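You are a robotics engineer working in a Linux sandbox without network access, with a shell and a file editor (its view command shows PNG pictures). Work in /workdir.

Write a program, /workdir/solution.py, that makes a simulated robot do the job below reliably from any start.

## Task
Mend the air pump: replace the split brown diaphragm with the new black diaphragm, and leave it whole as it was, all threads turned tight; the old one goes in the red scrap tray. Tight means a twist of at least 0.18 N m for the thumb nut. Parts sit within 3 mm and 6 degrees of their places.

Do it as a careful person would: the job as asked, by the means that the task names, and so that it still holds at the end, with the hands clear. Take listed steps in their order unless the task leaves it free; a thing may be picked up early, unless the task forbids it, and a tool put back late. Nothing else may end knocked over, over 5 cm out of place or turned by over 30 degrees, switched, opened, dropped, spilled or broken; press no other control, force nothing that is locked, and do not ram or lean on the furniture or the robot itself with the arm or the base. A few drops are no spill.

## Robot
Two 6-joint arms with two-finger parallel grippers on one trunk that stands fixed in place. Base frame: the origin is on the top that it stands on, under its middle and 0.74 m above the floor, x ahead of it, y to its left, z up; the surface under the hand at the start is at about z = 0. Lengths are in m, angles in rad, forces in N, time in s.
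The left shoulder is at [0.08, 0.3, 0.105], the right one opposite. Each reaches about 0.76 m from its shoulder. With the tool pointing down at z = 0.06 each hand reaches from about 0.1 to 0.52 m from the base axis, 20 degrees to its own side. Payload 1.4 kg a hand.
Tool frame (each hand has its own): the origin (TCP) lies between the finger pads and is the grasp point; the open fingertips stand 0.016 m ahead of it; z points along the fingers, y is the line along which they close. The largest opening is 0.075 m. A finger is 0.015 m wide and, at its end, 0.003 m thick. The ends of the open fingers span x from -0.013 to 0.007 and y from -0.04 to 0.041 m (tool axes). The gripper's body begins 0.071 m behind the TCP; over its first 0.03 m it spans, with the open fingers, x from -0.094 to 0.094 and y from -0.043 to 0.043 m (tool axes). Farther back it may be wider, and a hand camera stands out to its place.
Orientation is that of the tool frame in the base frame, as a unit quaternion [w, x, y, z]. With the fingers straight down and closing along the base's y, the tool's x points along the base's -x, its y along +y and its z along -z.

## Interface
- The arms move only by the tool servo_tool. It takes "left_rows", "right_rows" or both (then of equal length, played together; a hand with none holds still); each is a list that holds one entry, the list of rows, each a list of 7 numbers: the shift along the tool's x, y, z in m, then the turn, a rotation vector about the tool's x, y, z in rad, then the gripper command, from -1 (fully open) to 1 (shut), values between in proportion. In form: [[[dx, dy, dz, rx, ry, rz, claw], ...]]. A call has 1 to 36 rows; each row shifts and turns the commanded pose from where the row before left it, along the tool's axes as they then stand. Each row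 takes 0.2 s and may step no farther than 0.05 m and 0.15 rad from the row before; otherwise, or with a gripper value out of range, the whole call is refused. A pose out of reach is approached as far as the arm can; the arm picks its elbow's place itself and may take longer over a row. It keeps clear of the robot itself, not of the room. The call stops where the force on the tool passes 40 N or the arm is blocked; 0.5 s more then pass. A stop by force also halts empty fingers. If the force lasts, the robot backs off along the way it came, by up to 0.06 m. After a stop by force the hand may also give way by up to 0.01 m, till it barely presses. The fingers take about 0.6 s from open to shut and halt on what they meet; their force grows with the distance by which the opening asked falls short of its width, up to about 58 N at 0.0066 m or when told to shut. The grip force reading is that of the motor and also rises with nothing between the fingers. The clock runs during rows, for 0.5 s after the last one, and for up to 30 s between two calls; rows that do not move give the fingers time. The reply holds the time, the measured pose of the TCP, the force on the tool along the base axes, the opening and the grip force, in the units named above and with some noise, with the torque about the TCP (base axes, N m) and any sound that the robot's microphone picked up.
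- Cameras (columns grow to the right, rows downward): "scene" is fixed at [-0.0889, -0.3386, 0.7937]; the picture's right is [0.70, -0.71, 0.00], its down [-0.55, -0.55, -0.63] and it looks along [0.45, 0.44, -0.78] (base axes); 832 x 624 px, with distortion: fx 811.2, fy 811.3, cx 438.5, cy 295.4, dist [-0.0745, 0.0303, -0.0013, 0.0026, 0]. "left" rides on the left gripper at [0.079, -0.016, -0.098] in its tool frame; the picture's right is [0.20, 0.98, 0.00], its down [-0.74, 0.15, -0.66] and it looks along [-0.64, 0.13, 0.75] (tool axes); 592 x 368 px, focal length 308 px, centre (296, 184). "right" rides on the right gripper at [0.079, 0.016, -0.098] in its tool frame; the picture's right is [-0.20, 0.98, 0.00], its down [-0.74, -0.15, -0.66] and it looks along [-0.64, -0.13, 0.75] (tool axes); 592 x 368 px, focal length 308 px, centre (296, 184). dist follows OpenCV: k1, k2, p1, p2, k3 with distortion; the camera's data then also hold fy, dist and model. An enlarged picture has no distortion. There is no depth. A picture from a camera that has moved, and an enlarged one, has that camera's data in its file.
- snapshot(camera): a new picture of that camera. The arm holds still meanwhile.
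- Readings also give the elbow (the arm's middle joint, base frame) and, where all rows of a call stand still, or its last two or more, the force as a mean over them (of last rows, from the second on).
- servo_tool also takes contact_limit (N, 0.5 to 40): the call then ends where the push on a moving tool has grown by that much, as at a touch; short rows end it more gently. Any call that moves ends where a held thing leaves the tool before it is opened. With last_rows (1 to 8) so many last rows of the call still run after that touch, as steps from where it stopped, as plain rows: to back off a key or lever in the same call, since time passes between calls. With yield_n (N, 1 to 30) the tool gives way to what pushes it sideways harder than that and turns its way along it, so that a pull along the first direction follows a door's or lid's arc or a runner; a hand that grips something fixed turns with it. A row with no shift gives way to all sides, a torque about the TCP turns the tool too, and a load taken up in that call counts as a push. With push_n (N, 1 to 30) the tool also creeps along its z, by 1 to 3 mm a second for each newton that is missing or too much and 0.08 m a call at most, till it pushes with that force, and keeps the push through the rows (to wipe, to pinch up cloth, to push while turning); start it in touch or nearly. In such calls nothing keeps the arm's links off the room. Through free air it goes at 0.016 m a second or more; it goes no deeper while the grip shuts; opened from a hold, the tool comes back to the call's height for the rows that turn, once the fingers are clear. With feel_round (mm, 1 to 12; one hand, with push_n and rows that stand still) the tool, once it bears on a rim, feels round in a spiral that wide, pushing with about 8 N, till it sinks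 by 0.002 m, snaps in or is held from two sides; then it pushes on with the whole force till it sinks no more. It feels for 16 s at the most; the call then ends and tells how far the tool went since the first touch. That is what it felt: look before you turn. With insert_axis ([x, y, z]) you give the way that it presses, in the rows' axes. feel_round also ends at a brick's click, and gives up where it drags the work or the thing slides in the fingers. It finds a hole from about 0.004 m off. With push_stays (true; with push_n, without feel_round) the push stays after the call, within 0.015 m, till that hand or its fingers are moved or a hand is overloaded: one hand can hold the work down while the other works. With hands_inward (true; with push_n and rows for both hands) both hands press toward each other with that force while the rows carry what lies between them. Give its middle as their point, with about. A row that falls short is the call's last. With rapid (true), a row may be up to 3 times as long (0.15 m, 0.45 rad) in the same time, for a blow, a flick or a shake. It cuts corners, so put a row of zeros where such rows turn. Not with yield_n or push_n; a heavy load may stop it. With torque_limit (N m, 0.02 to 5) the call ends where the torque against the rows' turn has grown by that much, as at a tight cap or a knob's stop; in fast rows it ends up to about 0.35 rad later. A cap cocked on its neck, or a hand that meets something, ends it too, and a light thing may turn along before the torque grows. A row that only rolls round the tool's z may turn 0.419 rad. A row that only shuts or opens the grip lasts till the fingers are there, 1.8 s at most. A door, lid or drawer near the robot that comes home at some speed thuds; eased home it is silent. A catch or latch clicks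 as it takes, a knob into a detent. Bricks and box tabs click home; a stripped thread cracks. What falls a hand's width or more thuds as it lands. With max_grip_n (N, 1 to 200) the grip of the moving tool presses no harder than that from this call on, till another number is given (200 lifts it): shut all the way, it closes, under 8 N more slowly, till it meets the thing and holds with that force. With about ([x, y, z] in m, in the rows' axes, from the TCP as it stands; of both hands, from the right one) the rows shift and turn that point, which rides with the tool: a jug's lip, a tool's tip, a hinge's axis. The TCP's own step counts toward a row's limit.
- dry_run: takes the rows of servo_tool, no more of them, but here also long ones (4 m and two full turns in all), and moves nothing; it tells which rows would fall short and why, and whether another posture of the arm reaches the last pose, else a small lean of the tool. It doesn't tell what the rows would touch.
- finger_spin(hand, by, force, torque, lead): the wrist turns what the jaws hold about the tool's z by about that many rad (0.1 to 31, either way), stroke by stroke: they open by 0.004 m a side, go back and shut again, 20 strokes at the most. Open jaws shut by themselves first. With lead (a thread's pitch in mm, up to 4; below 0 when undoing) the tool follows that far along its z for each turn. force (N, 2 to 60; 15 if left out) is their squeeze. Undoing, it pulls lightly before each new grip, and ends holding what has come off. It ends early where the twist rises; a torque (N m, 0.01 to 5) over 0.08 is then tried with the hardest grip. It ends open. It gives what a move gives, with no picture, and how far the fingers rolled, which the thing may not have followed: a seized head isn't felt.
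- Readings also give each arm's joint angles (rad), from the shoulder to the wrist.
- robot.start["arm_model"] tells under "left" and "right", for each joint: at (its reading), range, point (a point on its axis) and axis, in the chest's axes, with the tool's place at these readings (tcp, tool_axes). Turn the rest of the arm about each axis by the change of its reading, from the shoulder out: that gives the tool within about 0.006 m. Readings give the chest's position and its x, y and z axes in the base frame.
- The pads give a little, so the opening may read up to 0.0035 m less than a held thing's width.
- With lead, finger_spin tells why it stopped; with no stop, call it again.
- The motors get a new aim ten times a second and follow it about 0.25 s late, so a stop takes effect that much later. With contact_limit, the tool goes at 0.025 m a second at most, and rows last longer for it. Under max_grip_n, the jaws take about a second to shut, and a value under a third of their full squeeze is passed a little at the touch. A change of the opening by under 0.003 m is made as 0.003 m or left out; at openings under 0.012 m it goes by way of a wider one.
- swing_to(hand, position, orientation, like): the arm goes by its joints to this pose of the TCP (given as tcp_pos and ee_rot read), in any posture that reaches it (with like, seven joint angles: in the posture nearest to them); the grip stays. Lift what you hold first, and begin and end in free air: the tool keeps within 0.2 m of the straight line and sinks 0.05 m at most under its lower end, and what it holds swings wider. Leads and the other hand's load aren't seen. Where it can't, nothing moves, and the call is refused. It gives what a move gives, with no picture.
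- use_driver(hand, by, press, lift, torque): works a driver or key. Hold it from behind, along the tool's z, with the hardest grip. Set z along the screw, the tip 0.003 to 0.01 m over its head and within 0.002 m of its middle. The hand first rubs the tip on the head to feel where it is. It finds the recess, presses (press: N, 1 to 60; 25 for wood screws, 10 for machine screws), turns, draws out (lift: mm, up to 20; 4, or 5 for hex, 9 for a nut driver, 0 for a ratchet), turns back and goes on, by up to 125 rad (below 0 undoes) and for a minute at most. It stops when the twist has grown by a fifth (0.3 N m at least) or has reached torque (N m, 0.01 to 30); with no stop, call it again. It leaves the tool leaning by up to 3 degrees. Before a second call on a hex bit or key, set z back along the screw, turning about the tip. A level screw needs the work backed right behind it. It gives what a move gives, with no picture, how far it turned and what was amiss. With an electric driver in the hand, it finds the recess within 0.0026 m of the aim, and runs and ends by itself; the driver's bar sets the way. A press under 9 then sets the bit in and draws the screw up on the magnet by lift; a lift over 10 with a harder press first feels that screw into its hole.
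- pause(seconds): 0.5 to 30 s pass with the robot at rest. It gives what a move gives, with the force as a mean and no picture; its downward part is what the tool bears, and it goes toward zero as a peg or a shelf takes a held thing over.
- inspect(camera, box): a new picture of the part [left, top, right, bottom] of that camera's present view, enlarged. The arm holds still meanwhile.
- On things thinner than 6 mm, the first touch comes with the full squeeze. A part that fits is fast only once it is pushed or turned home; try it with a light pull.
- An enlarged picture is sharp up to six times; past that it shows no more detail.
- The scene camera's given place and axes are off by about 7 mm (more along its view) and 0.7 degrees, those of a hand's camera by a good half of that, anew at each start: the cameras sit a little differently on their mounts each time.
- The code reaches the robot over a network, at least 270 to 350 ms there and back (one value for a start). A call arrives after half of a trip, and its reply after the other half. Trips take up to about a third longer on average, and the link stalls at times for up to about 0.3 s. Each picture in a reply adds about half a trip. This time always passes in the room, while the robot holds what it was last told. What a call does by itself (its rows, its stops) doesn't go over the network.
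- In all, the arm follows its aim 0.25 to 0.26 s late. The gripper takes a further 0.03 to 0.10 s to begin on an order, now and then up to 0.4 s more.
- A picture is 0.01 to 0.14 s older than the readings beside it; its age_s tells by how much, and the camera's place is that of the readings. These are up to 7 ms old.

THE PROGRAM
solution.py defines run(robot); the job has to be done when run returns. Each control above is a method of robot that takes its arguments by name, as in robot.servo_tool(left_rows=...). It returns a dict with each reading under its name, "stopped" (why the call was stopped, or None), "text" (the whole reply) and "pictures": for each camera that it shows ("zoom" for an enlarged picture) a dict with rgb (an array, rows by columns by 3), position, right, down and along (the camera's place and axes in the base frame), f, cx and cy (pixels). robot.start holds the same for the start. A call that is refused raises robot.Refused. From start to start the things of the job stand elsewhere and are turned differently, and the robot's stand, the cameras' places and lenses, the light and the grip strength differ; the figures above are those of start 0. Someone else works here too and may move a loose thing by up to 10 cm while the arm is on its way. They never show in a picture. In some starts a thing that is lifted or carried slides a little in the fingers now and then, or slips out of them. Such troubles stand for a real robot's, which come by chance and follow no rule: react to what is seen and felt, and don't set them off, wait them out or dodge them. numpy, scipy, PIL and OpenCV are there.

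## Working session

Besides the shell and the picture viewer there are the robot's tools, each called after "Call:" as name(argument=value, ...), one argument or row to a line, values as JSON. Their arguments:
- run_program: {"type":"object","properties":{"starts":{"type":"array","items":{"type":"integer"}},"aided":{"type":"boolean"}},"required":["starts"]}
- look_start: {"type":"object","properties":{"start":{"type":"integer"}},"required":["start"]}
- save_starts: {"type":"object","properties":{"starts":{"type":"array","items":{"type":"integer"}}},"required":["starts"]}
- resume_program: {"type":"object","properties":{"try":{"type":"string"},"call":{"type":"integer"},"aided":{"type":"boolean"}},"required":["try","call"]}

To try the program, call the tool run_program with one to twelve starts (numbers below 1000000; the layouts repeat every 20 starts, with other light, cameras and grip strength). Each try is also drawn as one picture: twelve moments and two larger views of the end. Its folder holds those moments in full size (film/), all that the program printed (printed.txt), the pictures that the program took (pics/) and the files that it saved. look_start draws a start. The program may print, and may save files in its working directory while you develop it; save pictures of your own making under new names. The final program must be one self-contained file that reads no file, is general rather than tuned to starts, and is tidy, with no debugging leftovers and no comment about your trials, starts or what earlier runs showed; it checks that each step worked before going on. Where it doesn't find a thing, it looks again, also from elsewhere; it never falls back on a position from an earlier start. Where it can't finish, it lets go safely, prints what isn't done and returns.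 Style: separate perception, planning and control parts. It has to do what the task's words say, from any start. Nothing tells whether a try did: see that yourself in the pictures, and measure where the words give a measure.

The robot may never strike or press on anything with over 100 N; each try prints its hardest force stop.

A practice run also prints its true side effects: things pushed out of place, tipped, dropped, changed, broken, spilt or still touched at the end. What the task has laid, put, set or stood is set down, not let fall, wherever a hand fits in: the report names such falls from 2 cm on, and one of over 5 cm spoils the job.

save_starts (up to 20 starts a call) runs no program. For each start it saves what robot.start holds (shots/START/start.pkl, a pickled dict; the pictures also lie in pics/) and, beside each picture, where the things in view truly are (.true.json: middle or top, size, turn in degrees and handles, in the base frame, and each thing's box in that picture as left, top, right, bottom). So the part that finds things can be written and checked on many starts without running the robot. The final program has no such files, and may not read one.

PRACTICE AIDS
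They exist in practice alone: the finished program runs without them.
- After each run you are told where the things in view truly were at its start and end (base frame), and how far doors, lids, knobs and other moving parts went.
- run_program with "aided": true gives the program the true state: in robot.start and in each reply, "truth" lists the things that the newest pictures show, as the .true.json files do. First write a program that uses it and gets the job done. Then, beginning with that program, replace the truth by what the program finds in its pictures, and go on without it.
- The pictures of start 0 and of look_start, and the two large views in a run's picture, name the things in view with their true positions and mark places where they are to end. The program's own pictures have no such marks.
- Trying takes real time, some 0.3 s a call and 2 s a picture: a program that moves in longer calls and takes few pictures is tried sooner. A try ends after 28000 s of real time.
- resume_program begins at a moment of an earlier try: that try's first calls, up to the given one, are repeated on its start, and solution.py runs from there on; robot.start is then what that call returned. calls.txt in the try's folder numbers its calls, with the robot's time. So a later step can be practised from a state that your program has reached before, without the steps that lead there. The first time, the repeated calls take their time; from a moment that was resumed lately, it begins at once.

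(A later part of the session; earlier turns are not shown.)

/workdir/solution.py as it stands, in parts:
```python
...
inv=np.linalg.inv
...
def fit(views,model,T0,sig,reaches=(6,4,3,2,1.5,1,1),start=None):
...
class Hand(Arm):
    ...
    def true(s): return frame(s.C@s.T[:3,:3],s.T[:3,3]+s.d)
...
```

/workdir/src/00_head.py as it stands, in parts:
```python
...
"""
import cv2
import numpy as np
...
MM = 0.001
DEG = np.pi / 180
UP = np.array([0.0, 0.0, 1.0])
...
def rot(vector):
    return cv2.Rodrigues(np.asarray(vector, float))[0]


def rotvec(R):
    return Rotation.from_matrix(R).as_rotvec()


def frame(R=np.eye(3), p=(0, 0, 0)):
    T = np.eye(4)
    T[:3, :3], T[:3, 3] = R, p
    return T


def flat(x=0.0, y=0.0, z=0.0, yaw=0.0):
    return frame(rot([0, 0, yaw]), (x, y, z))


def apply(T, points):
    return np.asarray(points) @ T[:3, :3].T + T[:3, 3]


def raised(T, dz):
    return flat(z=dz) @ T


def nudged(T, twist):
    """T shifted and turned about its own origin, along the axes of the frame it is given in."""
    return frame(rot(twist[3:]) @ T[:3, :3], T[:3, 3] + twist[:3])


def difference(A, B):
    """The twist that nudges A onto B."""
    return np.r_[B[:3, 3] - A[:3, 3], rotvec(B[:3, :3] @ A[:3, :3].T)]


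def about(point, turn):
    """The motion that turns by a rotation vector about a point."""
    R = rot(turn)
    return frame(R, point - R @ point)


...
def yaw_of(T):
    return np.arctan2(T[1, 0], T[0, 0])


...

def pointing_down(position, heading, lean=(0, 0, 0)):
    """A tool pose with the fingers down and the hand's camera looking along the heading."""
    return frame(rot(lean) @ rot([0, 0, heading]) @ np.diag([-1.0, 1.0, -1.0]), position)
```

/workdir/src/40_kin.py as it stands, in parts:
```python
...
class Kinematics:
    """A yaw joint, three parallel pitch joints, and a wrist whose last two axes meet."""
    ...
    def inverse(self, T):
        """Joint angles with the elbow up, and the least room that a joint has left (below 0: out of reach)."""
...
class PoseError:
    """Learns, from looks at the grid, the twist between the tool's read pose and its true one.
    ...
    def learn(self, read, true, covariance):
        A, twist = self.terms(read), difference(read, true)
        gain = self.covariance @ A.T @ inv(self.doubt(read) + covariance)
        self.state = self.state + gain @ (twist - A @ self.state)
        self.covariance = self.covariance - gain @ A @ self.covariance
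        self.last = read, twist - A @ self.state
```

```bash
cd /workdir && cat > src/10_view.py <<'EOF'


# ======================================================================================
# Perception: pictures, and the board's grid as a calibration plate
# ======================================================================================

BOARD_TOP = 9 * MM
BOARD_HALF = np.array([300, 145]) * MM
GRID_PITCH = 40 * MM
GRID_PHASE = np.array([0, 5]) * MM


def sample(image, uv):
    """Bilinear samples at pixel positions of any shape."""
    count = uv[..., 0].size
    table = np.zeros((-(-max(count, 1) // 512) * 512, 2), np.float32)
    table[:count] = uv.reshape(-1, 2)
    values = cv2.remap(image, table.reshape(-1, 512, 2), None, cv2.INTER_LINEAR, borderMode=cv2.BORDER_REPLICATE)
    return values.reshape((len(table),) + image.shape[2:])[:count].reshape(uv.shape[:-1] + image.shape[2:])


def derivative(image, du, dv):
    return cv2.Sobel(image, cv2.CV_32F, du, dv, ksize=3) / (8 if du + dv == 1 else 4)


class View:
    """An undistorted picture with its camera's pose, as given and as best known."""

    def __init__(self, picture):
        self.f = float(picture["f"])
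        self.centre = np.array([picture["cx"], picture["cy"]], float) - 0.5
        self.rgb = np.ascontiguousarray(picture["rgb"])
        self.size = np.array(self.rgb.shape[1::-1])
        if picture.get("dist") is not None:
            lens, ideal = (np.array([[self.f, 0, self.centre[0]], [0, fy, self.centre[1]], [0, 0, 1]])
                           for fy in (picture["fy"], self.f))
            self.rgb = cv2.undistort(self.rgb, lens, np.array(picture["dist"], float), None, ideal)
        u, _, vt = np.linalg.svd(np.array([picture["right"], picture["down"], picture["along"]], float).T)
        self.given = frame(u @ vt, picture["position"])
        self.pose = self.given.copy()
        self.covered = np.zeros(self.rgb.shape[:2], np.uint8)
        self.registered = False

    @property
    def eye(self):
        return self.pose[:3, 3]

    def project(self, points):
        local = apply(inv(self.pose), points)
        return local[..., :2] / np.maximum(local[..., 2:], 1e-3) * self.f + self.centre

    def rays(self, uv):
        uv = np.asarray(uv, float)
        return np.concatenate([(uv - self.centre) / self.f, np.ones(uv.shape[:-1] + (1,))], -1)

    def on_plane(self, uv, z, pose=None):
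        pose = self.pose if pose is None else pose
        rays = self.rays(uv) @ pose[:3, :3].T
        return pose[:3, 3] + rays * (z - pose[2, 3]) / np.minimum(rays[..., 2:], -1e-3)

    def shows(self, uv, margin=3):
        inside = (uv > margin).all(-1) & (uv < self.size - 1 - margin).all(-1)
        return inside & (sample(self.covered, uv) == 0)

    @cached_property
    def gradients(self):
        colour = cv2.GaussianBlur(self.rgb.astype(np.float32), (0, 0), 0.9) + 14
        features = np.dstack([np.sqrt(colour.mean(2)) / 7, 1.5 * np.log(colour[..., 0] / colour[..., 1]),
                              1.5 * np.log(colour[..., 2] / colour[..., 1])])
        return derivative(features, 1, 0), derivative(features, 0, 1)


def thin_lines(view, width=1.1):
    """Points on thin dark lines over grey ground, and the lines' normals."""
    rgb = view.rgb.astype(np.float32)
    grey = cv2.GaussianBlur(np.log(rgb.mean(2) + 12), (0, 0), width)
    uu, vv, uv = derivative(grey, 2, 0), derivative(grey, 0, 2), derivative(grey, 1, 1)
    curve = (uu + vv) / 2 + np.hypot((uu - vv) / 2, uv)
    a, b = (cv2.GaussianBlur(term, (0, 0), 2.0) for term in (uu - vv, 2 * uv))
    normal = np.dstack([np.cos(np.arctan2(b, a) / 2), np.sin(np.arctan2(b, a) / 2)])
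    offset = -(derivative(grey, 1, 0) * normal[..., 0] + derivative(grey, 0, 1) * normal[..., 1])
    offset /= np.maximum(curve, 1e-6)
    rows, columns = np.nonzero((np.hypot(a, b) > 0.0015) & (curve > 0.002) & (np.abs(offset) < 0.6))
    normal = normal[rows, columns]
    points = np.c_[columns, rows] + normal * offset[rows, columns, None]
    before, middle, after = (sample(grey, points + k * 3 * width * normal) for k in (-1, 0, 1))
    colour = sample(cv2.GaussianBlur(rgb, (0, 0), 2), points)
    depth = np.minimum(before, after) - middle
    keep = ((depth > 0.008) & (depth < 0.25) & (np.abs(before - after) < 0.05 + depth) & view.shows(points, 4)
            & (np.ptp(colour, axis=1) < 0.3 * (colour.max(1) + 5)) & (colour.mean(1) > 45))
    return points[keep], normal[keep]


class GridFit:
    """Finds a camera's pose in the board's frame from the grid lines in its picture."""

    def __init__(self, view, guess):
        self.view, self.guess = view, guess
        points, normals = thin_lines(view)
        ground = view.on_plane(points, BOARD_TOP, guess)
        keep = (np.abs(ground[:, :2]) < BOARD_HALF + 0.05).all(1)
        keep &= norm(ground - guess[:3, 3], axis=1) < max(0.5, 2 * guess[2, 3])
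        self.points, self.normals = points[keep], normals[keep]
        self.rays = view.rays(self.points)

    def slants(self, R):
        """How far each line point's direction is from that of a line of either family."""
        directions = [R[k, :2] - self.rays[:, :2] * R[k, 2] for k in (1, 0)]
        return np.array([(d * self.normals).sum(1) / norm(d, axis=1) for d in directions]).T

    def orientation(self):
        """The camera's turn from the lines' directions alone."""
        R, index = self.guess[:3, :3], np.arange(len(self.points))
        for scale in (0.2, 0.15, 0.1, 0.07, 0.05, 0.04):
            family = np.abs(self.slants(R)).argmin(1)
            error = self.slants(R)[index, family]
            J = np.array([self.slants(rot(1e-4 * axis) @ R)[index, family] - error for axis in np.eye(3)]).T / 1e-4
            weighted = J.T / (1 + (error / scale) ** 2) ** 2
            R = rot(-np.linalg.solve(weighted @ J + 0.5 * np.eye(3), weighted @ error)) @ R
        return R

    def sort_lines(self, R):
        slants = np.abs(self.slants(R))
        keep = slants.min(1) < 0.15
        self.points, self.normals, self.rays = self.points[keep], self.normals[keep], self.rays[keep]
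        self.family, self.index = slants[keep].argmin(1), np.arange(keep.sum())

    def position(self, R, near, heights):
        """The camera's place from the lines' spacing and phase, in the grid cell nearest to `near`."""
        rays = self.rays @ R.T
        slopes = (rays[:, :2] / -np.minimum(rays[:, 2:], -1e-3))[self.index, self.family]
        heights = near[2] - BOARD_TOP + heights
        waves = np.array([np.exp(2j * np.pi * heights[:, None] * slopes[self.family == k] / GRID_PITCH).sum(1)
                          for k in (0, 1)])
        best = np.abs(waves).sum(0).argmax()
        xy = GRID_PHASE - np.angle(waves[:, best]) / (2 * np.pi) * GRID_PITCH
        return np.r_[xy + GRID_PITCH * np.round((near[:2] - xy) / GRID_PITCH), heights[best] + BOARD_TOP]

    def misses(self, T, lines):
        planes = np.zeros((len(lines), 3))
        planes[self.index, self.family], planes[:, 2] = T[2, 3] - BOARD_TOP, lines - T[:2, 3][self.family]
        planes = planes @ T[:3, :3]
        return (planes * self.rays).sum(1) / norm(planes[:, :2], axis=1) * self.view.f

    def refine(self, T, prior):
        """The pose, the information that the lines hold on it, and how many points of each family fit."""
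        phase = GRID_PHASE[self.family]
        for scale in (4, 3, 2, 1.5, 1, 0.7, 0.5, 0.5):
            place = self.view.on_plane(self.points, BOARD_TOP, T)[self.index, self.family]
            lines = phase + GRID_PITCH * np.round((place - phase) / GRID_PITCH)
            error = self.misses(T, lines)
            J = np.array([self.misses(nudged(T, 1e-5 * step), lines) - error for step in np.eye(6)]).T / 1e-5
            weighted = J.T / (1 + (error / scale) ** 2) ** 2 / 4
            information = weighted @ J
            T = nudged(T, np.linalg.solve(information + prior, prior @ difference(T, self.guess) - weighted @ error))
        return T, information, np.bincount(self.family[np.abs(error) < 0.8], minlength=2)


def register(view, board, doubt, pivot):
    """Sets the view's pose from the grid and returns its covariance, or None if the grid is not made out.

    `doubt` is the covariance of the view's present pose, and `pivot` the point that is best known in it.
    """
    grid = GridFit(view, inv(board) @ view.pose)
    if len(grid.points) < 80:
        return None
    spin = np.kron(np.eye(2), board[:3, :3])
    prior = inv(spin.T @ doubt @ spin)
    turns = [grid.guess[:3, :3], grid.orientation()]
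    grid.sort_lines(turns[1])
    results = []
    for R in turns:
        near = apply(grid.guess, pivot) - R @ pivot
        start = frame(R, grid.position(R, near, np.arange(-25, 26) * MM))
        results.append(grid.refine(start, prior))
    T, information, counts = max(results, key=lambda result: result[2].sum())
    off = difference(grid.guess, T)
    if counts.min() < 40 or counts.sum() < 0.3 * len(grid.points) or off @ prior @ off > 150:
        return None
    view.pose, view.registered = board @ T, True
    return spin @ inv(information + 0.01 * prior) @ spin.T
EOF
sed -i 's/^import cv2$/from functools import cached_property\n\nimport cv2/' src/00_head.py
cat > src/50_hand.py <<'EOF'


# ======================================================================================
# Control: one hand
# ======================================================================================

OPEN = 75 * MM
ROW_SHIFT, ROW_TURN = 0.045, 0.14


def between(A, B, shift=ROW_SHIFT, turn=ROW_TURN):
    """Poses on the straight way from A to B, without A."""
    twist = difference(A, B)
    count = max(1, int(np.ceil(max(norm(twist[:3]) / shift, norm(twist[3:]) / turn))))
    return [nudged(A, twist * (k + 1) / count) for k in range(count)]


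class Hand:
    """Moves one hand by true poses, and looks with its camera."""

    def __init__(self, robot, side):
        self.robot, self.side, self.reply = robot, side, robot.start
        chest = frame(np.array(robot.start["chest axes"]).T, robot.start["chest position"])
        self.kinematics = Kinematics(robot.start["arm_model"][side], chest)
        self.error = PoseError(self.kinematics)
        self.claw = 1 - 2 * self.gap / OPEN if self.gap < 0.95 * OPEN else -1.0
        self.given_mount = inv(self.read) @ self.picture().given
        self.mount = self.given_mount.copy()

    def reading(self, name):
        return np.array(self.reply[f"{self.side}_{name}"])

    @property
    def read(self):
        w, x, y, z = self.reading("ee_rot")
        return frame(Rotation.from_quat([x, y, z, w]).as_matrix(), self.reading("tcp_pos"))

    @property
    def pose(self):
        return self.error.true(self.read)

    @property
    def gap(self):
        return float(self.reading("finger_gap"))

    @property
    def force(self):
        return self.reading("ft_force")

    def joints(self, pose):
        return self.kinematics.inverse(self.error.read(pose))[0]

    def room(self, pose):
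        return self.kinematics.inverse(self.error.read(pose))[1]

    def picture(self):
        return View(self.robot.snapshot(camera=self.side)["pictures"][self.side])

    def look(self, board, learn=True):
        """A picture whose pose is taken from the grid where that shows."""
        view = self.picture()
        read = view.given @ inv(self.given_mount)
        tool = self.error.true(read)
        view.pose = tool @ self.mount
        lever = np.eye(6)
        lever[:3, 3:] = np.cross(np.eye(3), view.eye - tool[:3, 3]).T
        doubt = lever @ (self.error.doubt(read) + np.diag([1.5 * MM] * 3 + [0.008] * 3) ** 2) @ lever.T
        covariance = register(view, board, doubt, inv(self.mount)[:3, 3])
        if covariance is not None and learn:
            self.error.learn(read, view.pose @ inv(self.mount), inv(lever) @ covariance @ inv(lever).T)
        view.tool = view.pose @ inv(self.mount)
        return view

    def send(self, rows, **options):
        """Plays rows; returns why they were stopped, if they were."""
        for first in range(0, len(rows), 36):
            part = [[float(value) for value in row] for row in rows[first:first + 36]]
            self.reply = self.robot.servo_tool(**{f"{self.side}_rows": [part]}, **options)
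            if self.reply["stopped"]:
                return self.reply["stopped"]
        return None

    def rows(self, reads, start=None):
        """Rows through poses as they read."""
        rows, here = [], self.read if start is None else start
        for read in reads:
            for pose in between(here, read):
                step = inv(here) @ pose
                rows.append([*step[:3, 3], *rotvec(step[:3, :3]), self.claw])
                here = pose
        return rows

    def follow(self, poses, **options):
        return self.send(self.rows([self.error.read(pose) for pose in poses]), **options)

    def move(self, target, tolerance=None, step=0.02, **options):
        """Goes straight to a pose, and with a tolerance corrects what is left."""
        stopped = self.follow(between(self.pose, target, step, 0.12), **options)
        for _ in range(3 if tolerance else 0):
            off = difference(self.pose, target)
            if stopped or max(norm(off[:3]), 0.05 * norm(off[3:])) < tolerance:
                break
            stopped = self.follow([target], **options)
        return stopped

    def still(self, count=1):
        return [[0, 0, 0, 0, 0, 0, self.claw]] * count

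    def open(self, gap):
        self.claw = 1 - 2 * min(gap, OPEN) / OPEN
        self.send(self.still())

    def shut(self, force):
        self.claw = 1.0
        self.send(self.still(), max_grip_n=force)
EOF
cat > dev/80_dev.py <<'EOF'


# ---------------------------------------------------------------- dev only
import pickle, time
np.set_printoptions(precision=2, suppress=True, linewidth=200)
MOUNT4={'left':[.0775,-.0134,-.0929],'right':[.0805,.0186,-.0898]}
LOG=[]
def truth(r,name): return [t for t in r.get('truth',[]) if name in t['name']]
def tell(robot,names=('pump c','nut','diaph','arm','lever'),box=[330,220,520,360]):
    r=robot.inspect(camera='scene',box=box)
    for t in r.get('truth',[]):
        if any(n in t['name'] for n in names) or names==():
            print('    ',t['name'],t.get('centre'),t.get('yaw'),t.get('tilt'),t.get('size'),t.get('foot_top_z'),{k:v for k,v in t.items() if k not in('name','centre','yaw','tilt','size','box','foot_top_z')})
    return r
def extra(r): return [l for l in r['text'].split('\n') if not l.startswith(('left_','right_','time','chest','left joints','right joints'))]
def ypr(T): return np.round(Rotation.from_matrix(T[:3,:3]@np.diag([-1.,1,-1])).as_euler('ZYX',degrees=True),1)
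def show(h,tag=''):
    print(tag,h.reply['time'],np.round(h.pose[:3,3]*1e3,1),ypr(h.pose),'F',h.force,'M',h.reading('wrist_torque'),'gap',round(h.gap*1e3,1),h.reading('gripper_force'),h.reply['stopped'],extra(h.reply))
def dlook(h,B,tag='',learn=True):
    before=h.pose; v=h.look(B,learn)
    print('  look',tag,v.registered,np.round(v.tool[:3,3]*1e3,1),ypr(v.tool),'innov',difference(before,v.tool)*[1e3,1e3,1e3,57,57,57])
    keep(tag,h,v); return v
def keep(tag,h,v):
    LOG.append(dict(tag=tag,side=h.side,reply={k:x for k,x in h.reply.items() if k not in('pictures','arm_model')},rgb=v.rgb,f=v.f,centre=v.centre,given=v.given,pose=v.pose,registered=v.registered,mount=h.mount))
    pickle.dump(LOG,open('log.pkl','wb'))
def dzoom(h,v,box,tag=''):
    z=View(h.robot.inspect(camera=h.side,box=[int(b) for b in box])['pictures']['zoom']); z.pose=v.pose@inv(v.given)@z.given; keep(tag+'z',h,z); return z
def hand4(robot,side):
    h=Hand(robot,side); h.mount[:3,3]=MOUNT4[side]; return h
B4=flat(0.309,0.085,0,-93*DEG); P4=flat(0.2806,0.0322,0.009,-105.2*DEG)
EOF
cat > build.sh <<'EOF'
#!/bin/bash
# ./build.sh            -> final solution.py from src/
# ./build.sh dev/x.py.. -> src + dev extras
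cd /workdir
if [ $# -eq 0 ]; then cat src/*.py > solution.py; else cat src/*.py dev/80_dev.py "$@" > solution.py; fi
python3 -c "import ast;ast.parse(open('solution.py').read())" && wc -l solution.py
EOF
chmod +x build.sh
cat > dev/e1.py <<'EOF'
def run(robot):
    L=hand4(robot,'left'); B=B4
    nut=apply(P4,[-.066,0,0]); az=np.arctan2(nut[1]-.3,nut[0]-.06)
    for yw in (60,-60,0,-100):
        L.move(pointing_down([nut[0],nut[1],.125],az+yw*DEG),step=.04); dlook(L,B,f'y{yw}')
    S=100*DEG
    L.open(.042)
    for k in range(5):
        G=pointing_down([nut[0],nut[1],.0875+k*.0005],az-S)
        L.move(G,tolerance=.001); show(L,'at'); dlook(L,B,'at'); L.move(G,tolerance=.001)
        L.shut(40); show(L,'shut')
        P=L.pose
        L.follow([about(nut,UP*a)@P for a in np.linspace(0,2*S,28)[1:]]); show(L,'turned')
        L.open(.042); show(L,'open'); tell(robot,('chassis','nut'))
        P=L.pose
        L.follow([about(nut,UP*a)@P for a in np.linspace(0,-2*S,28)[1:]])
EOF
./build.sh dev/e1.py
```

```text
542 solution.py
```

Call:
run_program(
  starts=[4],
  aided=true,
)

```text
start 4: the program ran to its end; ended at 123 s after 60 calls; force stops 0; side effects: none; picture: runs/009_start4/film.png
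truly, at the start (base frame, m): air pump chassis middle [0.281, 0.032, 0.043], turned -105.0 degrees; air pump cover middle [0.281, 0.032, 0.049], turned -105.0 degrees; new black diaphragm middle [0.191, 0.235, 0.022], turned -74.0 degrees; thumb nut middle [0.298, 0.095, 0.075], turned -105.0 degrees; thumb nut middle [0.264, -0.032, 0.075], turned -105.0 degrees; scrap top [0.238, -0.127, 0.013], turned -93.0 degrees; grey project board middle [0.309, 0.085, 0.005], turned -93.0 degrees; red scrap tray middle [0.238, -0.127, 0.02], turned -93.0 degrees; air pump leaflet middle [0.583, 0.093, 0.133], turned -90.0 degrees; orange towel middle [0.389, 0.569, 0.022], its own corners [[0.479, 0.58, 0.003], [0.396, 0.669, 0.003], [0.305, 0.68, 0.022], [0.308, 0.441, 0.005]], 30% lying open; cream laundry basket middle [0.54, -0.635, 0.045], turned 90.0 degrees; teal t-shirt middle [0.544, -0.658, 0.046], its own corners (two of the hem, then the upper outer ends) [[0.662, -0.655, 0.007], [0.533, -0.676, 0.005], [0.63, -0.528, 0.006], [0.622, -0.722, 0.005]], the middle of its top edge [0.428, -0.627, 0.007], 13% lying open
truly, at the end (base frame, m): air pump chassis middle [0.281, 0.032, 0.043], turned -105.0 degrees; air pump cover middle [0.281, 0.032, 0.049], turned -105.0 degrees; new black diaphragm middle [0.191, 0.235, 0.022], turned -74.0 degrees; thumb nut middle [0.298, 0.095, 0.078], turned 170.0 degrees; thumb nut middle [0.264, -0.032, 0.075], turned -105.0 degrees; scrap top [0.238, -0.127, 0.013], turned -93.0 degrees; grey project board middle [0.309, 0.085, 0.005], turned -93.0 degrees; red scrap tray middle [0.238, -0.127, 0.02], turned -93.0 degrees; air pump leaflet middle [0.583, 0.093, 0.133], turned -90.0 degrees; cream laundry basket middle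 [0.54, -0.635, 0.045], turned 90.0 degrees; teal t-shirt middle [0.544, -0.658, 0.046], its own corners (two of the hem, then the upper outer ends) [[0.662, -0.655, 0.007], [0.533, -0.676, 0.005], [0.63, -0.528, 0.006], [0.622, -0.722, 0.005]], the middle of its top edge [0.428, -0.627, 0.007], 13% lying open
-105.0 0 [0.026, 0.026, 0.016] [0.067, 0.083] {}
at 59.5 [297.8  96.2  89.3] [-140.8   -0.2   -0.2] F [-1.5  1.1 -1.9] M [-0.03 -0.08  0.01] gap 41.8 0.0 None []
  look at True [298.8  96.2  88.9] [-140.9    0.1   -0. ] innov [ 1.07 -0.06 -0.34  0.06 -0.32 -0.03]
shut 64.4 [297.8  96.1  89.1] [-140.5   -0.1    0.1] F [-0.4 -0.6  1. ] M [ 0.05  0.11 -0.01] gap 24.5 33.7 None []
turned 70.9 [296.7  95.4  89.2] [59.4 -0.3 -0.1] F [ 4.1 -2.1  1.5] M [ 0.18  0.15 -0.1 ] gap 24.5 33.7 None []
open 72.1 [297.2  95.3  89.3] [59.5 -0.  -0.1] F [-0.4 -0.1 -0.2] M [-0.01  0.   -0.02] gap 42.5 0.0 None []
     air pump chassis [0.281, 0.032, 0.043] -105.0 0 [0.156, 0.056, 0.067] [0.009, 0.076] {}
     thumb nut [0.298, 0.095, 0.077] 133.0 0 [0.026, 0.026, 0.016] [0.069, 0.085] {}
     thumb nut [0.264, -0.032, 0.075] -105.0 0 [0.026, 0.026, 0.016] [0.067, 0.083] {}
at 82.1 [297.8  96.7  89.4] [-140.9   -0.1    0.2] F [0.3 0.7 0.2] M [-0.03 -0.01  0.08] gap 42.5 0.1 None []
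  look at True [298.3  96.4  89.4] [-141.     0.1    0.3] innov [ 0.58 -0.27 -0.02  0.05 -0.22 -0.1 ]
shut 86.5 [297.9  96.4  88.6] [-140.4   -0.1   -0.1] F [-1.2  0.4  0. ] M [ 0.02 -0.01  0.04] gap 24.8 38.0 None []
turned 92.9 [296.9  95.2  88.5] [59.   0.   0.3] F [ 1.8 -1.5  0.6] M [-0.08 -0.14 -0.09] gap 24.8 37.4 None []
open 94.1 [296.7  95.1  88.4] [59.  -0.1  0.3] F [ 0.7 -0.4  1.5] M [ 0.    0.04 -0.03] gap 41.8 0.1 None []
     air pump chassis [0.281, 0.032, 0.043] -105.0 0 [0.156, 0.056, 0.067] [0.009, 0.076] {}
     thumb nut [0.298, 0.095, 0.077] -27.0 0 [0.026, 0.026, 0.016] [0.069, 0.085] {}
     thumb nut [0.264, -0.032, 0.075] -105.0 0 [0.026, 0.026, 0.016] [0.067, 0.083] {}
at 104.2 [297.1  95.7  89.1] [-140.7   -0.     0.2] F [ 1.8 -1.2  0.3] M [ 0.02  0.03 -0.04] gap 41.8 0.1 None []
  look at True [299.4  97.1  89.1] [-140.6    0.2    0.3] innov [ 2.29  1.41 -0.01  0.06 -0.19  0.12]
shut 108.4 [297.4  96.   89.8] [-140.6   -0.    -0.1] F [-0.3  0.8 -1.1] M [-0.05  0.03 -0.03] gap 24.8 38.4 None []
turned 114.7 [297.3  95.5  89.4] [58.9 -0.2  0.4] F [ 2.1 -0.2  1.5] M [-0.07 -0.15 -0.09] gap 24.5 37.0 None []
open 116.0 [298.3  95.3  89. ] [58.8 -0.   0.2] F [ 1.3 -1.7  0. ] M [ 0.03 -0.01 -0.01] gap 41.5 0.1 None []
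     air pump chassis [0.281, 0.032, 0.043] -105.0 0 [0.156, 0.056, 0.067] [0.009, 0.076] {}
     thumb nut [0.298, 0.095, 0.078] 170.0 0 [0.026, 0.026, 0.016] [0.07, 0.086] {}
     thumb nut [0.264, -0.032, 0.075] -105.0 0 [0.026, 0.026, 0.016] [0.067, 0.083] {}
```

```bash
cd /workdir && cat runs/009_start4/printed.txt | cut -c1-200 | head -40; tail -5 runs/009_start4/calls.txt | cut -c1-200
```

```text
  look y60 True [298.2  85.6 129.9] [19.1 -2.  -3.6] innov [ 1.27 -9.94  5.14 -2.68 -3.33  0.01]
  look y-60 True [300.6  97.2 123.4] [-99.7  -0.1   0.3] innov [ 1.64  0.48 -1.25 -0.17 -0.1   0.22]
  look y0 True [297.6  95.7 125.3] [-41.5  -0.2   0.2] innov [-0.04 -0.03 -1.01  0.08 -0.24 -0.25]
  look y-100 True [298.9  95.8 122.9] [-139.8    0.3   -0.1] innov [ 0.93  0.16 -0.21 -0.15 -0.16  0.25]
at 19.4 [297.5  95.9  87.2] [-140.6    0.1    0.1] F [-0.5  0.   0.4] M [0.02 0.06 0.03] gap 41.8 0.0 None []
  look at True [298.3  96.3  87.1] [-140.7    0.3    0.3] innov [ 0.79  0.41 -0.09 -0.02 -0.17 -0.09]
shut 22.6 [297.7  96.7  86.6] [-141.3   -0.2   -0.2] F [-0.4  0.3  0.2] M [-0.02 -0.06 -0.01] gap 24.8 37.9 None []
turned 28.8 [297.4  95.1  86.2] [58.4 -0.5  0.7] F [ 2.3 -0.1  0.9] M [-0.12 -0.19 -0.1 ] gap 24.8 37.6 None []
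open 30.1 [298.4  95.1  86.2] [58.5 -0.3  0.6] F [ 0.7 -0.1  0.1] M [ 0.02  0.09 -0.05] gap 41.8 0.1 None []
     air pump chassis [0.281, 0.032, 0.043] -105.0 0 [0.156, 0.056, 0.067] [0.009, 0.076] {}
     thumb nut [0.298, 0.095, 0.076] 95.0 0 [0.026, 0.026, 0.016] [0.068, 0.084] {}
     thumb nut [0.264, -0.032, 0.075] -105.0 0 [0.026, 0.026, 0.016] [0.067, 0.083] {}
at 39.1 [297.8  95.8  88.6] [-140.9   -0.1    0.1] F [ 1.3 -1.1  1.1] M [ 0.05 -0.01 -0.02] gap 41.8 0.0 None []
  look at True [299.9  96.9  88.1] [-140.8    0.2    0.3] innov [ 2.08  1.09 -0.46  0.   -0.3   0.11]
shut 42.9 [297.8  96.2  87.3] [-140.3    0.2   -0.3] F [-0.8  1.2  1.3] M [-0.08  0.02 -0.02] gap 24.8 32.6 None []
turned 49.2 [296.5  94.5  86.8] [59.1  0.3  0.3] F [ 0.8 -0.6  1.6] M [-0.07 -0.1  -0.04] gap 24.8 33.0 None []
open 50.5 [297.1  94.4  85.7] [59.2  0.2  0. ] F [ 1.7 -0.9  0.5] M [ 0.06 -0.03 -0.02] gap 41.8 0.1 None []
     air pump chassis [0.281, 0.032, 0.043] -105.0 0 [0.156, 0.056, 0.067] [0.009, 0.076] {}
     thumb nut [0.299, 0.095, 0.076] -67.0 0 [0.026, 0.026, 0.016] [0.068, 0.084] {}
     thumb nut [0.264, -0.032, 0.075] -105.0 0 [0.026, 0.026, 0.016] [0.067, 0.083] {}
at 59.5 [297.8  96.2  89.3] [-140.8   -0.2   -0.2] F [-1.5  1.1 -1.9] M [-0.03 -0.08  0.01] gap 41.8 0.0 None []
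  look at True [298.8  96.2  88.9] [-140.9    0.1   -0. ] innov [ 1.07 -0.06 -0.34  0.06 -0.32 -0.03]
shut 64.4 [297.8  96.1  89.1] [-140.5   -0.1    0.1] F [-0.4 -0.6  1. ] M [ 0.05  0.11 -0.01] gap 24.5 33.7 None []
turned 70.9 [296.7  95.4  89.2] [59.4 -0.3 -0.1] F [ 4.1 -2.1  1.5] M [ 0.18  0.15 -0.1 ] gap 24.5 33.7 None []
open 72.1 [297.2  95.3  89.3] [59.5 -0.  -0.1] F [-0.4 -0.1 -0.2] M [-0.01  0.   -0.02] gap 42.5 0.0 None []
     air pump chassis [0.281, 0.032, 0.043] -105.0 0 [0.156, 0.056, 0.067] [0.009, 0.076] {}
     thumb nut [0.298, 0.095, 0.077] 133.0 0 [0.026, 0.026, 0.016] [0.069, 0.085] {}
     thumb nut [0.264, -0.032, 0.075] -105.0 0 [0.026, 0.026, 0.016] [0.067, 0.083] {}
at 82.1 [297.8  96.7  89.4] [-140.9   -0.1    0.2] F [0.3 0.7 0.2] M [-0.03 -0.01  0.08] gap 42.5 0.1 None []
  look at True [298.3  96.4  89.4] [-141.     0.1    0.3] innov [ 0.58 -0.27 -0.02  0.05 -0.22 -0.1 ]
shut 86.5 [297.9  96.4  88.6] [-140.4   -0.1   -0.1] F [-1.2  0.4  0. ] M [ 0.02 -0.01  0.04] gap 24.8 38.0 None []
turned 92.9 [296.9  95.2  88.5] [59.   0.   0.3] F [ 1.8 -1.5  0.6] M [-0.08 -0.14 -0.09] gap 24.8 37.4 None []
open 94.1 [296.7  95.1  88.4] [59.  -0.1  0.3] F [ 0.7 -0.4  1.5] M [ 0.    0.04 -0.03] gap 41.8 0.1 None []
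     air pump chassis [0.281, 0.032, 0.043] -105.0 0 [0.156, 0.056, 0.067] [0.009, 0.076] {}
     thumb nut [0.298, 0.095, 0.077] -27.0 0 [0.026, 0.026, 0.016] [0.069, 0.085] {}
     thumb nut [0.264, -0.032, 0.075] -105.0 0 [0.026, 0.026, 0.016] [0.067, 0.083] {}
at 104.2 [297.1  95.7  89.1] [-140.7   -0.     0.2] F [ 1.8 -1.2  0.3] M [ 0.02  0.03 -0.04] gap 41.8 0.1 None []
  look at True [299.4  97.1  89.1] [-140.6    0.2    0.3] innov [ 2.29  1.41 -0.01  0.06 -0.19  0.12]
shut 108.4 [297.4  96.   89.8] [-140.6   -0.    -0.1] F [-0.3  0.8 -1.1] M [-0.05  0.03 -0.03] gap 24.8 38.4 None []
turned 114.7 [297.3  95.5  89.4] [58.9 -0.2  0.4] F [ 2.1 -0.2  1.5] M [-0.07 -0.15 -0.09] gap 24.5 37.0 None []
56 108.4 s servo_tool
57 114.7 s servo_tool
58 116.0 s servo_tool
59 116.4 s inspect
60 123.0 s servo_tool
```

```bash
cd /workdir && mkdir -p ck && cat >> dev/80_dev.py <<'EOF'
class Counting:
    def __init__(s,robot,n=0): s.__dict__.update(robot=robot,n=n,start=robot.start,Refused=robot.Refused)
    def __getattr__(s,k):
        f=getattr(s.robot,k)
        def g(*a,**kw):
            s.n+=1; return f(*a,**kw)
        return g
def save_hands(name,robot,*hands,**more):
    d={h.side:dict(state=h.error.state,cov=h.error.covariance,last=h.error.last,mount=h.mount,given=h.given_mount,claw=h.claw,reply={k:x for k,x in h.reply.items() if k!='pictures'}) for h in hands}
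    d['more']=more; d['start']={k:x for k,x in robot.start.items() if k!='pictures'}; d['n']=robot.n
    pickle.dump(d,open(f'{name}.ck','wb')); print('CHECKPOINT',name,robot.n)
def load_hands(path,robot):
    d=pickle.load(open(path,'rb')); robot=Counting(robot,d['n']); robot.start=d['start']; out=[]
    for side in('left','right'):
        if side in d:
            e=d[side]; h=Hand.__new__(Hand); h.robot,h.side,h.reply=robot,side,e['reply']
            h.kinematics=Kinematics(d['start']['arm_model'][side],frame(np.array(d['start']["chest axes"]).T,d['start']["chest position"]))
            h.error=PoseError(h.kinematics); h.error.state,h.error.covariance,h.error.last=e['state'],e['cov'],e['last']
            h.mount,h.given_mount,h.claw=e['mount'],e['given'],e['claw']; out.append(h)
    return robot,out,d['more']
EOF
cat > dev/e1.py <<'EOF'
def run(robot):
    robot=Counting(robot)
    L=hand4(robot,'left'); B=B4
    nut=apply(P4,[-.066,0,0]); az=np.arctan2(nut[1]-.3,nut[0]-.06)
    for yw in (60,-60,0,-100):
        L.move(pointing_down([nut[0],nut[1],.125],az+yw*DEG),step=.04); dlook(L,B,f'y{yw}')
    S=108*DEG
    L.open(.042)
    for k in range(18):
        G=pointing_down([nut[0],nut[1],.0875+k*.0006],az-S)
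        L.move(G,tolerance=.0015)
        L.shut(30)
        P=L.pose
        L.follow([raised(about(nut,UP*a)@P,a/6.28*.001) for a in np.linspace(0,2*S,29)[1:]]); show(L,f'turned {k}')
        if k>=4:
            save_hands(f'k{k}',robot,L)
        L.open(.042); r=tell(robot,(),box=[350,240,420,300]) if 0 else robot.inspect(camera='scene',box=[350,240,420,300])
        t=truth(r,'nut')[0]; print('    ',t['centre'],t['yaw'],t['tilt'],t['foot_top_z'])
        if t['tilt']>10: break
        P=L.pose
        L.follow([about(nut,UP*a)@P for a in np.linspace(0,-2*S,29)[1:]])
    print('.'+' '*2500+'.')
EOF
./build.sh dev/e1.py
```

```text
568 solution.py
```

Call:
run_program(
  starts=[4],
  aided=true,
)

```text
start 4: the program ran to its end; ended at 343 s after 122 calls; force stops 0; side effects: none; picture: runs/010_start4/film.png
truly, at the start (base frame, m): air pump chassis middle [0.281, 0.032, 0.043], turned -105.0 degrees; air pump cover middle [0.281, 0.032, 0.049], turned -105.0 degrees; new black diaphragm middle [0.191, 0.235, 0.022], turned -74.0 degrees; thumb nut middle [0.298, 0.095, 0.075], turned -105.0 degrees; thumb nut middle [0.264, -0.032, 0.075], turned -105.0 degrees; scrap top [0.238, -0.127, 0.013], turned -93.0 degrees; grey project board middle [0.309, 0.085, 0.005], turned -93.0 degrees; red scrap tray middle [0.238, -0.127, 0.02], turned -93.0 degrees; air pump leaflet middle [0.583, 0.093, 0.133], turned -90.0 degrees; orange towel middle [0.389, 0.569, 0.022], its own corners [[0.479, 0.58, 0.003], [0.396, 0.669, 0.003], [0.305, 0.68, 0.022], [0.308, 0.441, 0.005]], 30% lying open; cream laundry basket middle [0.54, -0.635, 0.045], turned 90.0 degrees; teal t-shirt middle [0.544, -0.658, 0.046], its own corners (two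 of the hem, then the upper outer ends) [[0.662, -0.655, 0.007], [0.533, -0.676, 0.005], [0.63, -0.528, 0.006], [0.622, -0.722, 0.005]], the middle of its top edge [0.428, -0.627, 0.007], 13% lying open
truly, at the end (base frame, m): air pump chassis middle [0.281, 0.032, 0.043], turned -105.0 degrees; air pump cover middle [0.281, 0.032, 0.049], turned -105.0 degrees; new black diaphragm middle [0.191, 0.235, 0.022], turned -74.0 degrees; thumb nut middle [0.299, 0.096, 0.081], turned 161.0 degrees; thumb nut middle [0.264, -0.032, 0.075], turned -105.0 degrees; scrap top [0.238, -0.127, 0.013], turned -93.0 degrees; grey project board middle [0.309, 0.085, 0.005], turned -93.0 degrees; red scrap tray middle [0.238, -0.127, 0.02], turned -93.0 degrees; air pump leaflet middle [0.583, 0.093, 0.133], turned -90.0 degrees; cream laundry basket middle [0.54, -0.635, 0.045], turned 90.0 degrees; teal t-shirt middle [0.544, -0.658, 0.046], its own corners (two of the hem, then the upper outer ends) [[0.662, -0.655, 0.007], [0.533, -0.676, 0.005], [0.63, -0.528, 0.006], [0.622, -0.722, 0.005]], the middle of its top edge [0.428, -0.627, 0.007], 13% lying open
                                                                                                                                                                                                                                                                                                                                                                                                                                                                                                                                                                                                                                                                                                                                                                                                                                                                                                                                                                                                                                                                                                                                                                                                                                                                        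                                                                                                                                                                                                                                                                                                                                                                                                                                                                                                                                                                                                                                                                                                                                                                                                                                                                                                                                                                                                                                                                                                                                                                                                                                                                                                                          .
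```

```bash
cd /workdir && cat runs/010_start4/printed.txt | cut -c1-200 | head -60
```

```text
  look y60 True [298.2  85.4 130.5] [19.1 -2.2 -3.6] innov [  1.16 -10.04   5.11  -2.62  -3.22  -0.04]
  look y-60 True [300.4  97.3 122. ] [-99.8  -0.2  -0. ] innov [ 1.23  0.36 -1.36 -0.18 -0.19  0.11]
  look y0 True [297.5  95.4 125.3] [-41.7  -0.2   0.4] innov [ 0.09 -0.14 -0.86  0.06 -0.22 -0.41]
  look y-100 True [299.4  95.2 124.6] [-140.1    0.3    0.4] innov [ 0.61 -0.67  0.29  0.01 -0.28 -0.11]
turned 0 26.8 [297.8  96.2  88.1] [66.6  0.1  0.3] F [ 2.4 -2.4  0.6] M [-0.03 -0.19 -0.11] gap 24.5 26.9 None []
     [0.298, 0.095, 0.076] 110.0 0 [0.068, 0.084]
turned 1 45.0 [297.2  95.4  88.7] [66.6  0.2  0.6] F [-3.7  1.8  0.7] M [-0.15 -0.17 -0.03] gap 24.5 26.0 None []
     [0.298, 0.095, 0.076] -36.0 0 [0.068, 0.084]
turned 2 62.7 [297.5  95.5  88.5] [66.6  0.2  0.8] F [ 1.6 -1.3  0.6] M [-0.03 -0.16 -0.05] gap 24.5 26.3 None []
     [0.298, 0.095, 0.077] 175.0 0 [0.069, 0.085]
turned 3 81.6 [297.8  96.3  88.8] [66.7  0.3 -0. ] F [ 1.7 -2.3  1.8] M [ 0.06  0.02 -0.09] gap 24.5 24.8 None []
     [0.299, 0.095, 0.077] 25.0 0 [0.069, 0.085]
turned 4 99.3 [298.4  97.2  89.6] [66.6  0.3  0.4] F [ 3.5 -1.5  1.6] M [ 0.07 -0.13 -0.1 ] gap 24.8 26.7 None []
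CHECKPOINT k4 38
     [0.299, 0.095, 0.078] -121.0 0 [0.07, 0.086]
turned 5 118.3 [297.7  95.6  89.9] [66.6  0.3 -0.2] F [ 3.3 -3.   1.4] M [ 0.15  0.12 -0.05] gap 25.1 27.2 None []
CHECKPOINT k5 45
     [0.299, 0.095, 0.078] 93.0 0 [0.07, 0.086]
turned 6 137.4 [297.5  95.1  91.5] [67.   0.   0.6] F [ 2.  -2.1 -0.8] M [ 0.02 -0.14 -0.05] gap 25.1 27.6 None []
CHECKPOINT k6 52
     [0.299, 0.095, 0.079] -52.0 0 [0.071, 0.087]
turned 7 154.9 [297.9  96.   92.2] [66.2 -0.2  0.6] F [ 2.5 -1.6  1.1] M [ 0.08 -0.03 -0.11] gap 24.8 25.9 None []
CHECKPOINT k7 58
     [0.299, 0.095, 0.08] 164.0 0 [0.072, 0.088]
turned 8 174.0 [297.3  95.3  91.8] [67.  -0.5  0.1] F [-1.6  1.9  0.8] M [ 0.1  -0.12  0.01] gap 24.5 27.0 None []
CHECKPOINT k8 65
     [0.299, 0.095, 0.08] 20.0 0 [0.072, 0.088]
turned 9 191.4 [297.7  96.2  92. ] [66.5 -0.3 -0.1] F [ 2.5 -1.9  0.5] M [ 0.11  0.1  -0.08] gap 24.5 26.2 None []
CHECKPOINT k9 71
     [0.299, 0.095, 0.081] -127.0 0 [0.073, 0.089]
turned 10 209.6 [298.   96.4  93.7] [66.5  0.1 -0.1] F [-0.5 -0.5 -0.9] M [ 0.01 -0.04 -0.05] gap 24.8 26.2 None []
CHECKPOINT k10 77
     [0.299, 0.096, 0.081] 88.0 0 [0.073, 0.089]
turned 11 227.5 [298.1  96.3  93.7] [66.7  0.2 -0.4] F [ 4.4 -3.1  1.1] M [ 0.04  0.01 -0.05] gap 25.1 27.0 None []
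CHECKPOINT k11 83
     [0.299, 0.096, 0.081] -56.0 0 [0.073, 0.089]
turned 12 245.1 [297.8  96.2  95.5] [66.6  0.  -0.2] F [ 4.4 -2.4  0.1] M [-0.06  0.04 -0.07] gap 25.1 27.2 None []
CHECKPOINT k12 89
     [0.299, 0.096, 0.081] 160.0 0 [0.073, 0.089]
turned 13 263.0 [297.5  94.4  95. ] [67.3 -0.5  0.6] F [-1.5  1.2  0.1] M [-0.01  0.05 -0.05] gap 24.5 26.6 None []
CHECKPOINT k13 95
     [0.299, 0.095, 0.081] 18.0 0 [0.073, 0.089]
turned 14 280.9 [297.3  95.2  95.6] [66.9 -0.4  0.7] F [ 3.9 -2.5  0.7] M [ 0.05  0.01 -0.03] gap 24.5 27.2 None []
CHECKPOINT k14 101
     [0.299, 0.096, 0.081] -127.0 0 [0.073, 0.089]
turned 15 298.7 [297.4  95.5  96.6] [67.1 -0.4  0.3] F [ 1.8 -1.6  0.4] M [ 0.03  0.03 -0.06] gap 24.8 27.0 None []
CHECKPOINT k15 107
     [0.299, 0.096, 0.081] 89.0 0 [0.073, 0.089]
turned 16 316.5 [297.6  95.9  96.7] [67.  -0.1  0.2] F [ 2.6 -1.5  0. ] M [ 0.05 -0.06 -0.06] gap 25.1 26.4 None []
CHECKPOINT k16 113
     [0.299, 0.096, 0.081] -55.0 0 [0.073, 0.089]
turned 17 334.4 [298.2  96.3  97. ] [66.7  0.   0.2] F [ 4.3 -2.7  1. ] M [ 0.09 -0.02 -0.04] gap 24.8 26.6 None []
CHECKPOINT k17 119
     [0.299, 0.096, 0.081] 161.0 0 [0.073, 0.089]
.                                                                                                                                                                                                       
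```

```bash
cd /workdir
cat > t8.py <<'EOF'
import glob,pickle,json
exec(''.join(open(f).read() for f in sorted(glob.glob('src/*.py'))))
np.set_printoptions(precision=3,suppress=True,linewidth=200)
for s in range(20):
    st=pickle.load(open(f'shots/{s}/start.pkl','rb')); tr=json.load(open(f'shots/{s}/pics/000_scene.true.json'))['things']
    ch=[t for t in tr if 'chassis' in t['name']]
    if not ch:
        for c in('left','right'):
            ch+=[t for t in json.load(open(f'shots/{s}/pics/000_{c}.true.json'))['things'] if 'chassis' in t['name']]
    ch=ch[0]; P=flat(*ch['centre'][:2],0,ch['yaw']*DEG); out=f"{s:2d} {ch['centre'][:2]} {ch['yaw']}"
    for x in(-.066,.066):
        out+=' || '
        for h in('left','right'):
            K=Kinematics(st['arm_model'][h],frame(np.array(st['chest axes']).T,st['chest position'])); E=PoseError(K)
            p=apply(P,[x,0,.091]); az=np.arctan2(*(p-K.base)[1::-1]); out+=f' {h[0]} r={norm((p-K.base)[:2]):.3f}'
            for lean in(0,3):
                ok=[K.inverse(E.read(pointing_down(p,az+a*DEG,lean*DEG*np.array([np.sin(az),-np.cos(az),0]))))[1]>0 for a in range(-130,131,5)]
                best=max(len(r) for r in ''.join('x' if o else ' ' for o in ok).split(' ')); out+=f' {max(best-1,0)*5:3d}'
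    print(out)
print(K.low,K.high,K.points,K.tool)
EOF
python3 t8.py
```

```text
 0 [0.308, 0.07] -110.0 ||  l r=0.318 240 240 r r=0.510   0   0 ||  l r=0.369 240 240 r r=0.382 240 240
 1 [0.298, 0.072] -58.0 ||  l r=0.266 240 240 r r=0.474   0  20 ||  l r=0.394 240 240 r r=0.418  70 240
 2 [0.35, 0.086] -98.0 ||  l r=0.334 240 240 r r=0.541   0   0 ||  l r=0.396 240 240 r r=0.426  50 110
 3 [0.277, 0.054] -70.0 ||  l r=0.268 240 240 r r=0.459   5  35 ||  l r=0.390 240 240 r r=0.378 240 240
 4 [0.281, 0.032] -105.0 ||  l r=0.314 240 240 r r=0.462   0  35 ||  l r=0.389 240 240 r r=0.337 240 240
 5 [0.351, 0.107] -33.0 ||  l r=0.283 240 240 r r=0.502   0   0 ||  l r=0.415  70 240 r r=0.508   0   0
 6 [0.356, 0.062] -89.0 ||  l r=0.341 240 240 r r=0.520   0   0 ||  l r=0.425  50 240 r r=0.419  65 240
 7 [0.384, 0.034] -84.0 ||  l r=0.375 240 240 r r=0.510   0   0 ||  l r=0.468   0  25 r r=0.426  50 110
 8 [0.382, 0.085] -83.0 ||  l r=0.348 240 240 r r=0.549   0   0 ||  l r=0.433  40  80 r r=0.459   5  35
 9 [0.386, 0.132] -109.0 ||  l r=0.363 240 240 r r=0.604   0   0 ||  l r=0.382 240 240 r r=0.479   0  10
10 [0.281, 0.063] -94.0 ||  l r=0.283 240 240 r r=0.485   0   5 ||  l r=0.372 240 240 r r=0.368 240 240
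11 [0.327, -0.166] -62.0 ||  l r=0.471   0  20 r r=0.304 240 240 ||  l r=0.603   0   0 r r=0.307 240 240
12 [0.357, -0.276] -61.0 ||  l r=0.582   0   0 r r=0.277 240 240 ||  l r=0.714   0   0 r r=0.331 240 240
13 [0.232, 0.058] -112.0 ||  l r=0.267 240 240 r r=0.463   0  30 ||  l r=0.337 240 240 r r=0.331 240 240
14 [0.281, 0.095] -94.0 ||  l r=0.265 240 240 r r=0.513   0   0 ||  l r=0.347 240 240 r r=0.394 240 240
15 [0.284, 0.029] -108.0 ||  l r=0.321 240 240 r r=0.462   0  35 ||  l r=0.391 240 240 r r=0.335 240 240
16 [0.303, 0.057] -136.0 ||  l r=0.351 240 240 r r=0.497   0   0 ||  l r=0.349 240 240 r r=0.368 240 240
17 [0.312, -0.188] -67.0 ||  l r=0.484   0   5 r r=0.285 240 240 ||  l r=0.615   0   0 r r=0.283 240 240
18 [0.367, 0.12] -91.0 ||  l r=0.329 240 240 r r=0.576   0   0 ||  l r=0.392 240 240 r r=0.468   0  25
19 [0.314, -0.209] -32.0 ||  l r=0.514   0   0 r r=0.235 240 240 ||  l r=0.626   0   0 r r=0.315 240 240
[-2.583 -1.536  0.035 -1.536  0.035 -2.059] [3.019 2.059 3.054 1.536 3.107 2.059] [[ 0.06  -0.3    0.064]
 [ 0.08  -0.3    0.105]
 [ 0.188 -0.299  0.346]
 [ 0.439 -0.297  0.374]
 [ 0.485 -0.296  0.304]
 [ 0.449 -0.297  0.265]] [[-0.995 -0.001  0.095  0.418]
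 [-0.001  1.     0.005 -0.296]
 [-0.095  0.005 -0.995  0.131]
 [ 0.     0.     0.     1.   ]]
```

```bash
cd /workdir && python3 - <<'EOF'
import re
s=open('src/00_head.py').read()
s=s[:s.index('def pointing_down')]+'''def pointing_down(position, heading, lean=0.0):
    """A tool pose with the fingers down, leaning toward the heading, along which the hand's camera looks."""
    return frame(rot([0, 0, heading]) @ rot([0, -lean, 0]) @ np.diag([-1.0, 1.0, -1.0]), position)
'''
open('src/00_head.py','w').write(s)
s=open('t8.py').read()
s=s.replace("for lean in(0,3)","for lean in(0,4,8,12)").replace("lean*DEG*np.array([np.sin(az),-np.cos(az),0])","lean*DEG").replace("range(20)","(1,2,5,6,7,8,9,11,18)")
open('t8.py','w').write(s)
EOF
python3 t8.py | head -9
cat > dev/e2.py <<'EOF'
def run(robot):
    robot,(L,),_=load_hands('/workdir/runs/010_start4/k10.ck',robot); B=B4
    P=L.pose; L.move(raised(P,.025),step=.005); show(L,'lifted'); v=dlook(L,B,'nut held'); dzoom(L,v,[200,120,420,290],'nut held'); tell(robot,('nut','chassis'))
    G=pointing_down([.33,.21,.12],yaw_of(P)+np.pi); L.move(G); v=dlook(L,B,'carry')
    G=raised(G,-.12+.009+.0207+.004); L.move(G,tolerance=.001); v=dlook(L,B,'low'); L.move(raised(G,-.008),contact_limit=3,step=.002); show(L,'down')
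    L.open(.045); L.move(raised(G,.09)); tell(robot,('nut',),box=[200,200,520,400])
    nut=apply(P4,[.066,0,0]); az=np.arctan2(nut[1]-.3,nut[0]-.06); lean=8*DEG
    for yw in (90,0,-95):
        L.move(pointing_down([nut[0],nut[1],.118],az+yw*DEG,lean),step=.04); dlook(L,B,f'y{yw}')
    S=100*DEG
    L.open(.040)
    for k in range(12):
        n=(25,13,13,13,9,9,9,9,9,9,9,9)[k]
        G=pointing_down([nut[0],nut[1],.0875+k*.00055],az-S,lean)
        L.move(G)
        L.shut(30)
        P=L.pose; t=L.reply['time']
        def arc(P,a,n,dz):
            reads=[L.read]+[L.error.read(raised(about(nut,UP*a*u)@P,dz*u)) for u in np.linspace(0,1,n+1)[1:]]
            return [[*(inv(a)@b)[:3,3],*rotvec((inv(a)@b)[:3,:3]),L.claw] for a,b in zip(reads,reads[1:])]
        L.send(arc(P,2*S,n,.00055),rapid=n<25); show(L,f'turned {k}')
        if k==11: break
        L.open(.040); r=robot.inspect(camera='scene',box=[350,240,520,330])
        t=truth(r,'nut')[1]; c=truth(r,'chassis')[0]; print('    ',t['centre'],t['yaw'],t['tilt'],t['foot_top_z'],c['centre'],c['yaw'])
        L.send(arc(L.pose,-2*S,n,0),rapid=n<25); show(L,'back')
    save_hands('nut2',robot,L)
    print('.'+' '*2500+'.')
EOF
./build.sh dev/e2.py
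```

```text
 1 [0.298, 0.072] -58.0 ||  l r=0.266 240 240 230 230 r r=0.474   0   0   0  90 ||  l r=0.394 240 230 230 230 r r=0.418  70 230 230 210
 2 [0.35, 0.086] -98.0 ||  l r=0.334 240 230 230 230 r r=0.541   0   0   0   0 ||  l r=0.396 240 230 230 230 r r=0.426  50 230 230 200
 5 [0.351, 0.107] -33.0 ||  l r=0.283 240 240 230 230 r r=0.502   0   0   0   0 ||  l r=0.415  70 230 230 220 r r=0.508   0   0   0   0
 6 [0.356, 0.062] -89.0 ||  l r=0.341 240 230 230 230 r r=0.520   0   0   0   0 ||  l r=0.425  50 230 230 200 r r=0.419  65 230 230 210
 7 [0.384, 0.034] -84.0 ||  l r=0.375 240 230 230 230 r r=0.510   0   0   0   0 ||  l r=0.468   0   0   0 110 r r=0.426  50 230 230 200
 8 [0.382, 0.085] -83.0 ||  l r=0.348 240 230 230 230 r r=0.549   0   0   0   0 ||  l r=0.433  40 100 220 190 r r=0.459   5   0  30 140
 9 [0.386, 0.132] -109.0 ||  l r=0.363 240 230 230 230 r r=0.604   0   0   0   0 ||  l r=0.382 240 230 230 230 r r=0.479   0   0   0  70
11 [0.327, -0.166] -62.0 ||  l r=0.471   0   0   0 100 r r=0.304 240 240 230 230 ||  l r=0.603   0   0   0   0 r r=0.307 240 235 230 230
18 [0.367, 0.12] -91.0 ||  l r=0.329 240 230 230 230 r r=0.576   0   0   0   0 ||  l r=0.392 240 230 230 230 r r=0.468   0   0   0 110
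572 solution.py
```

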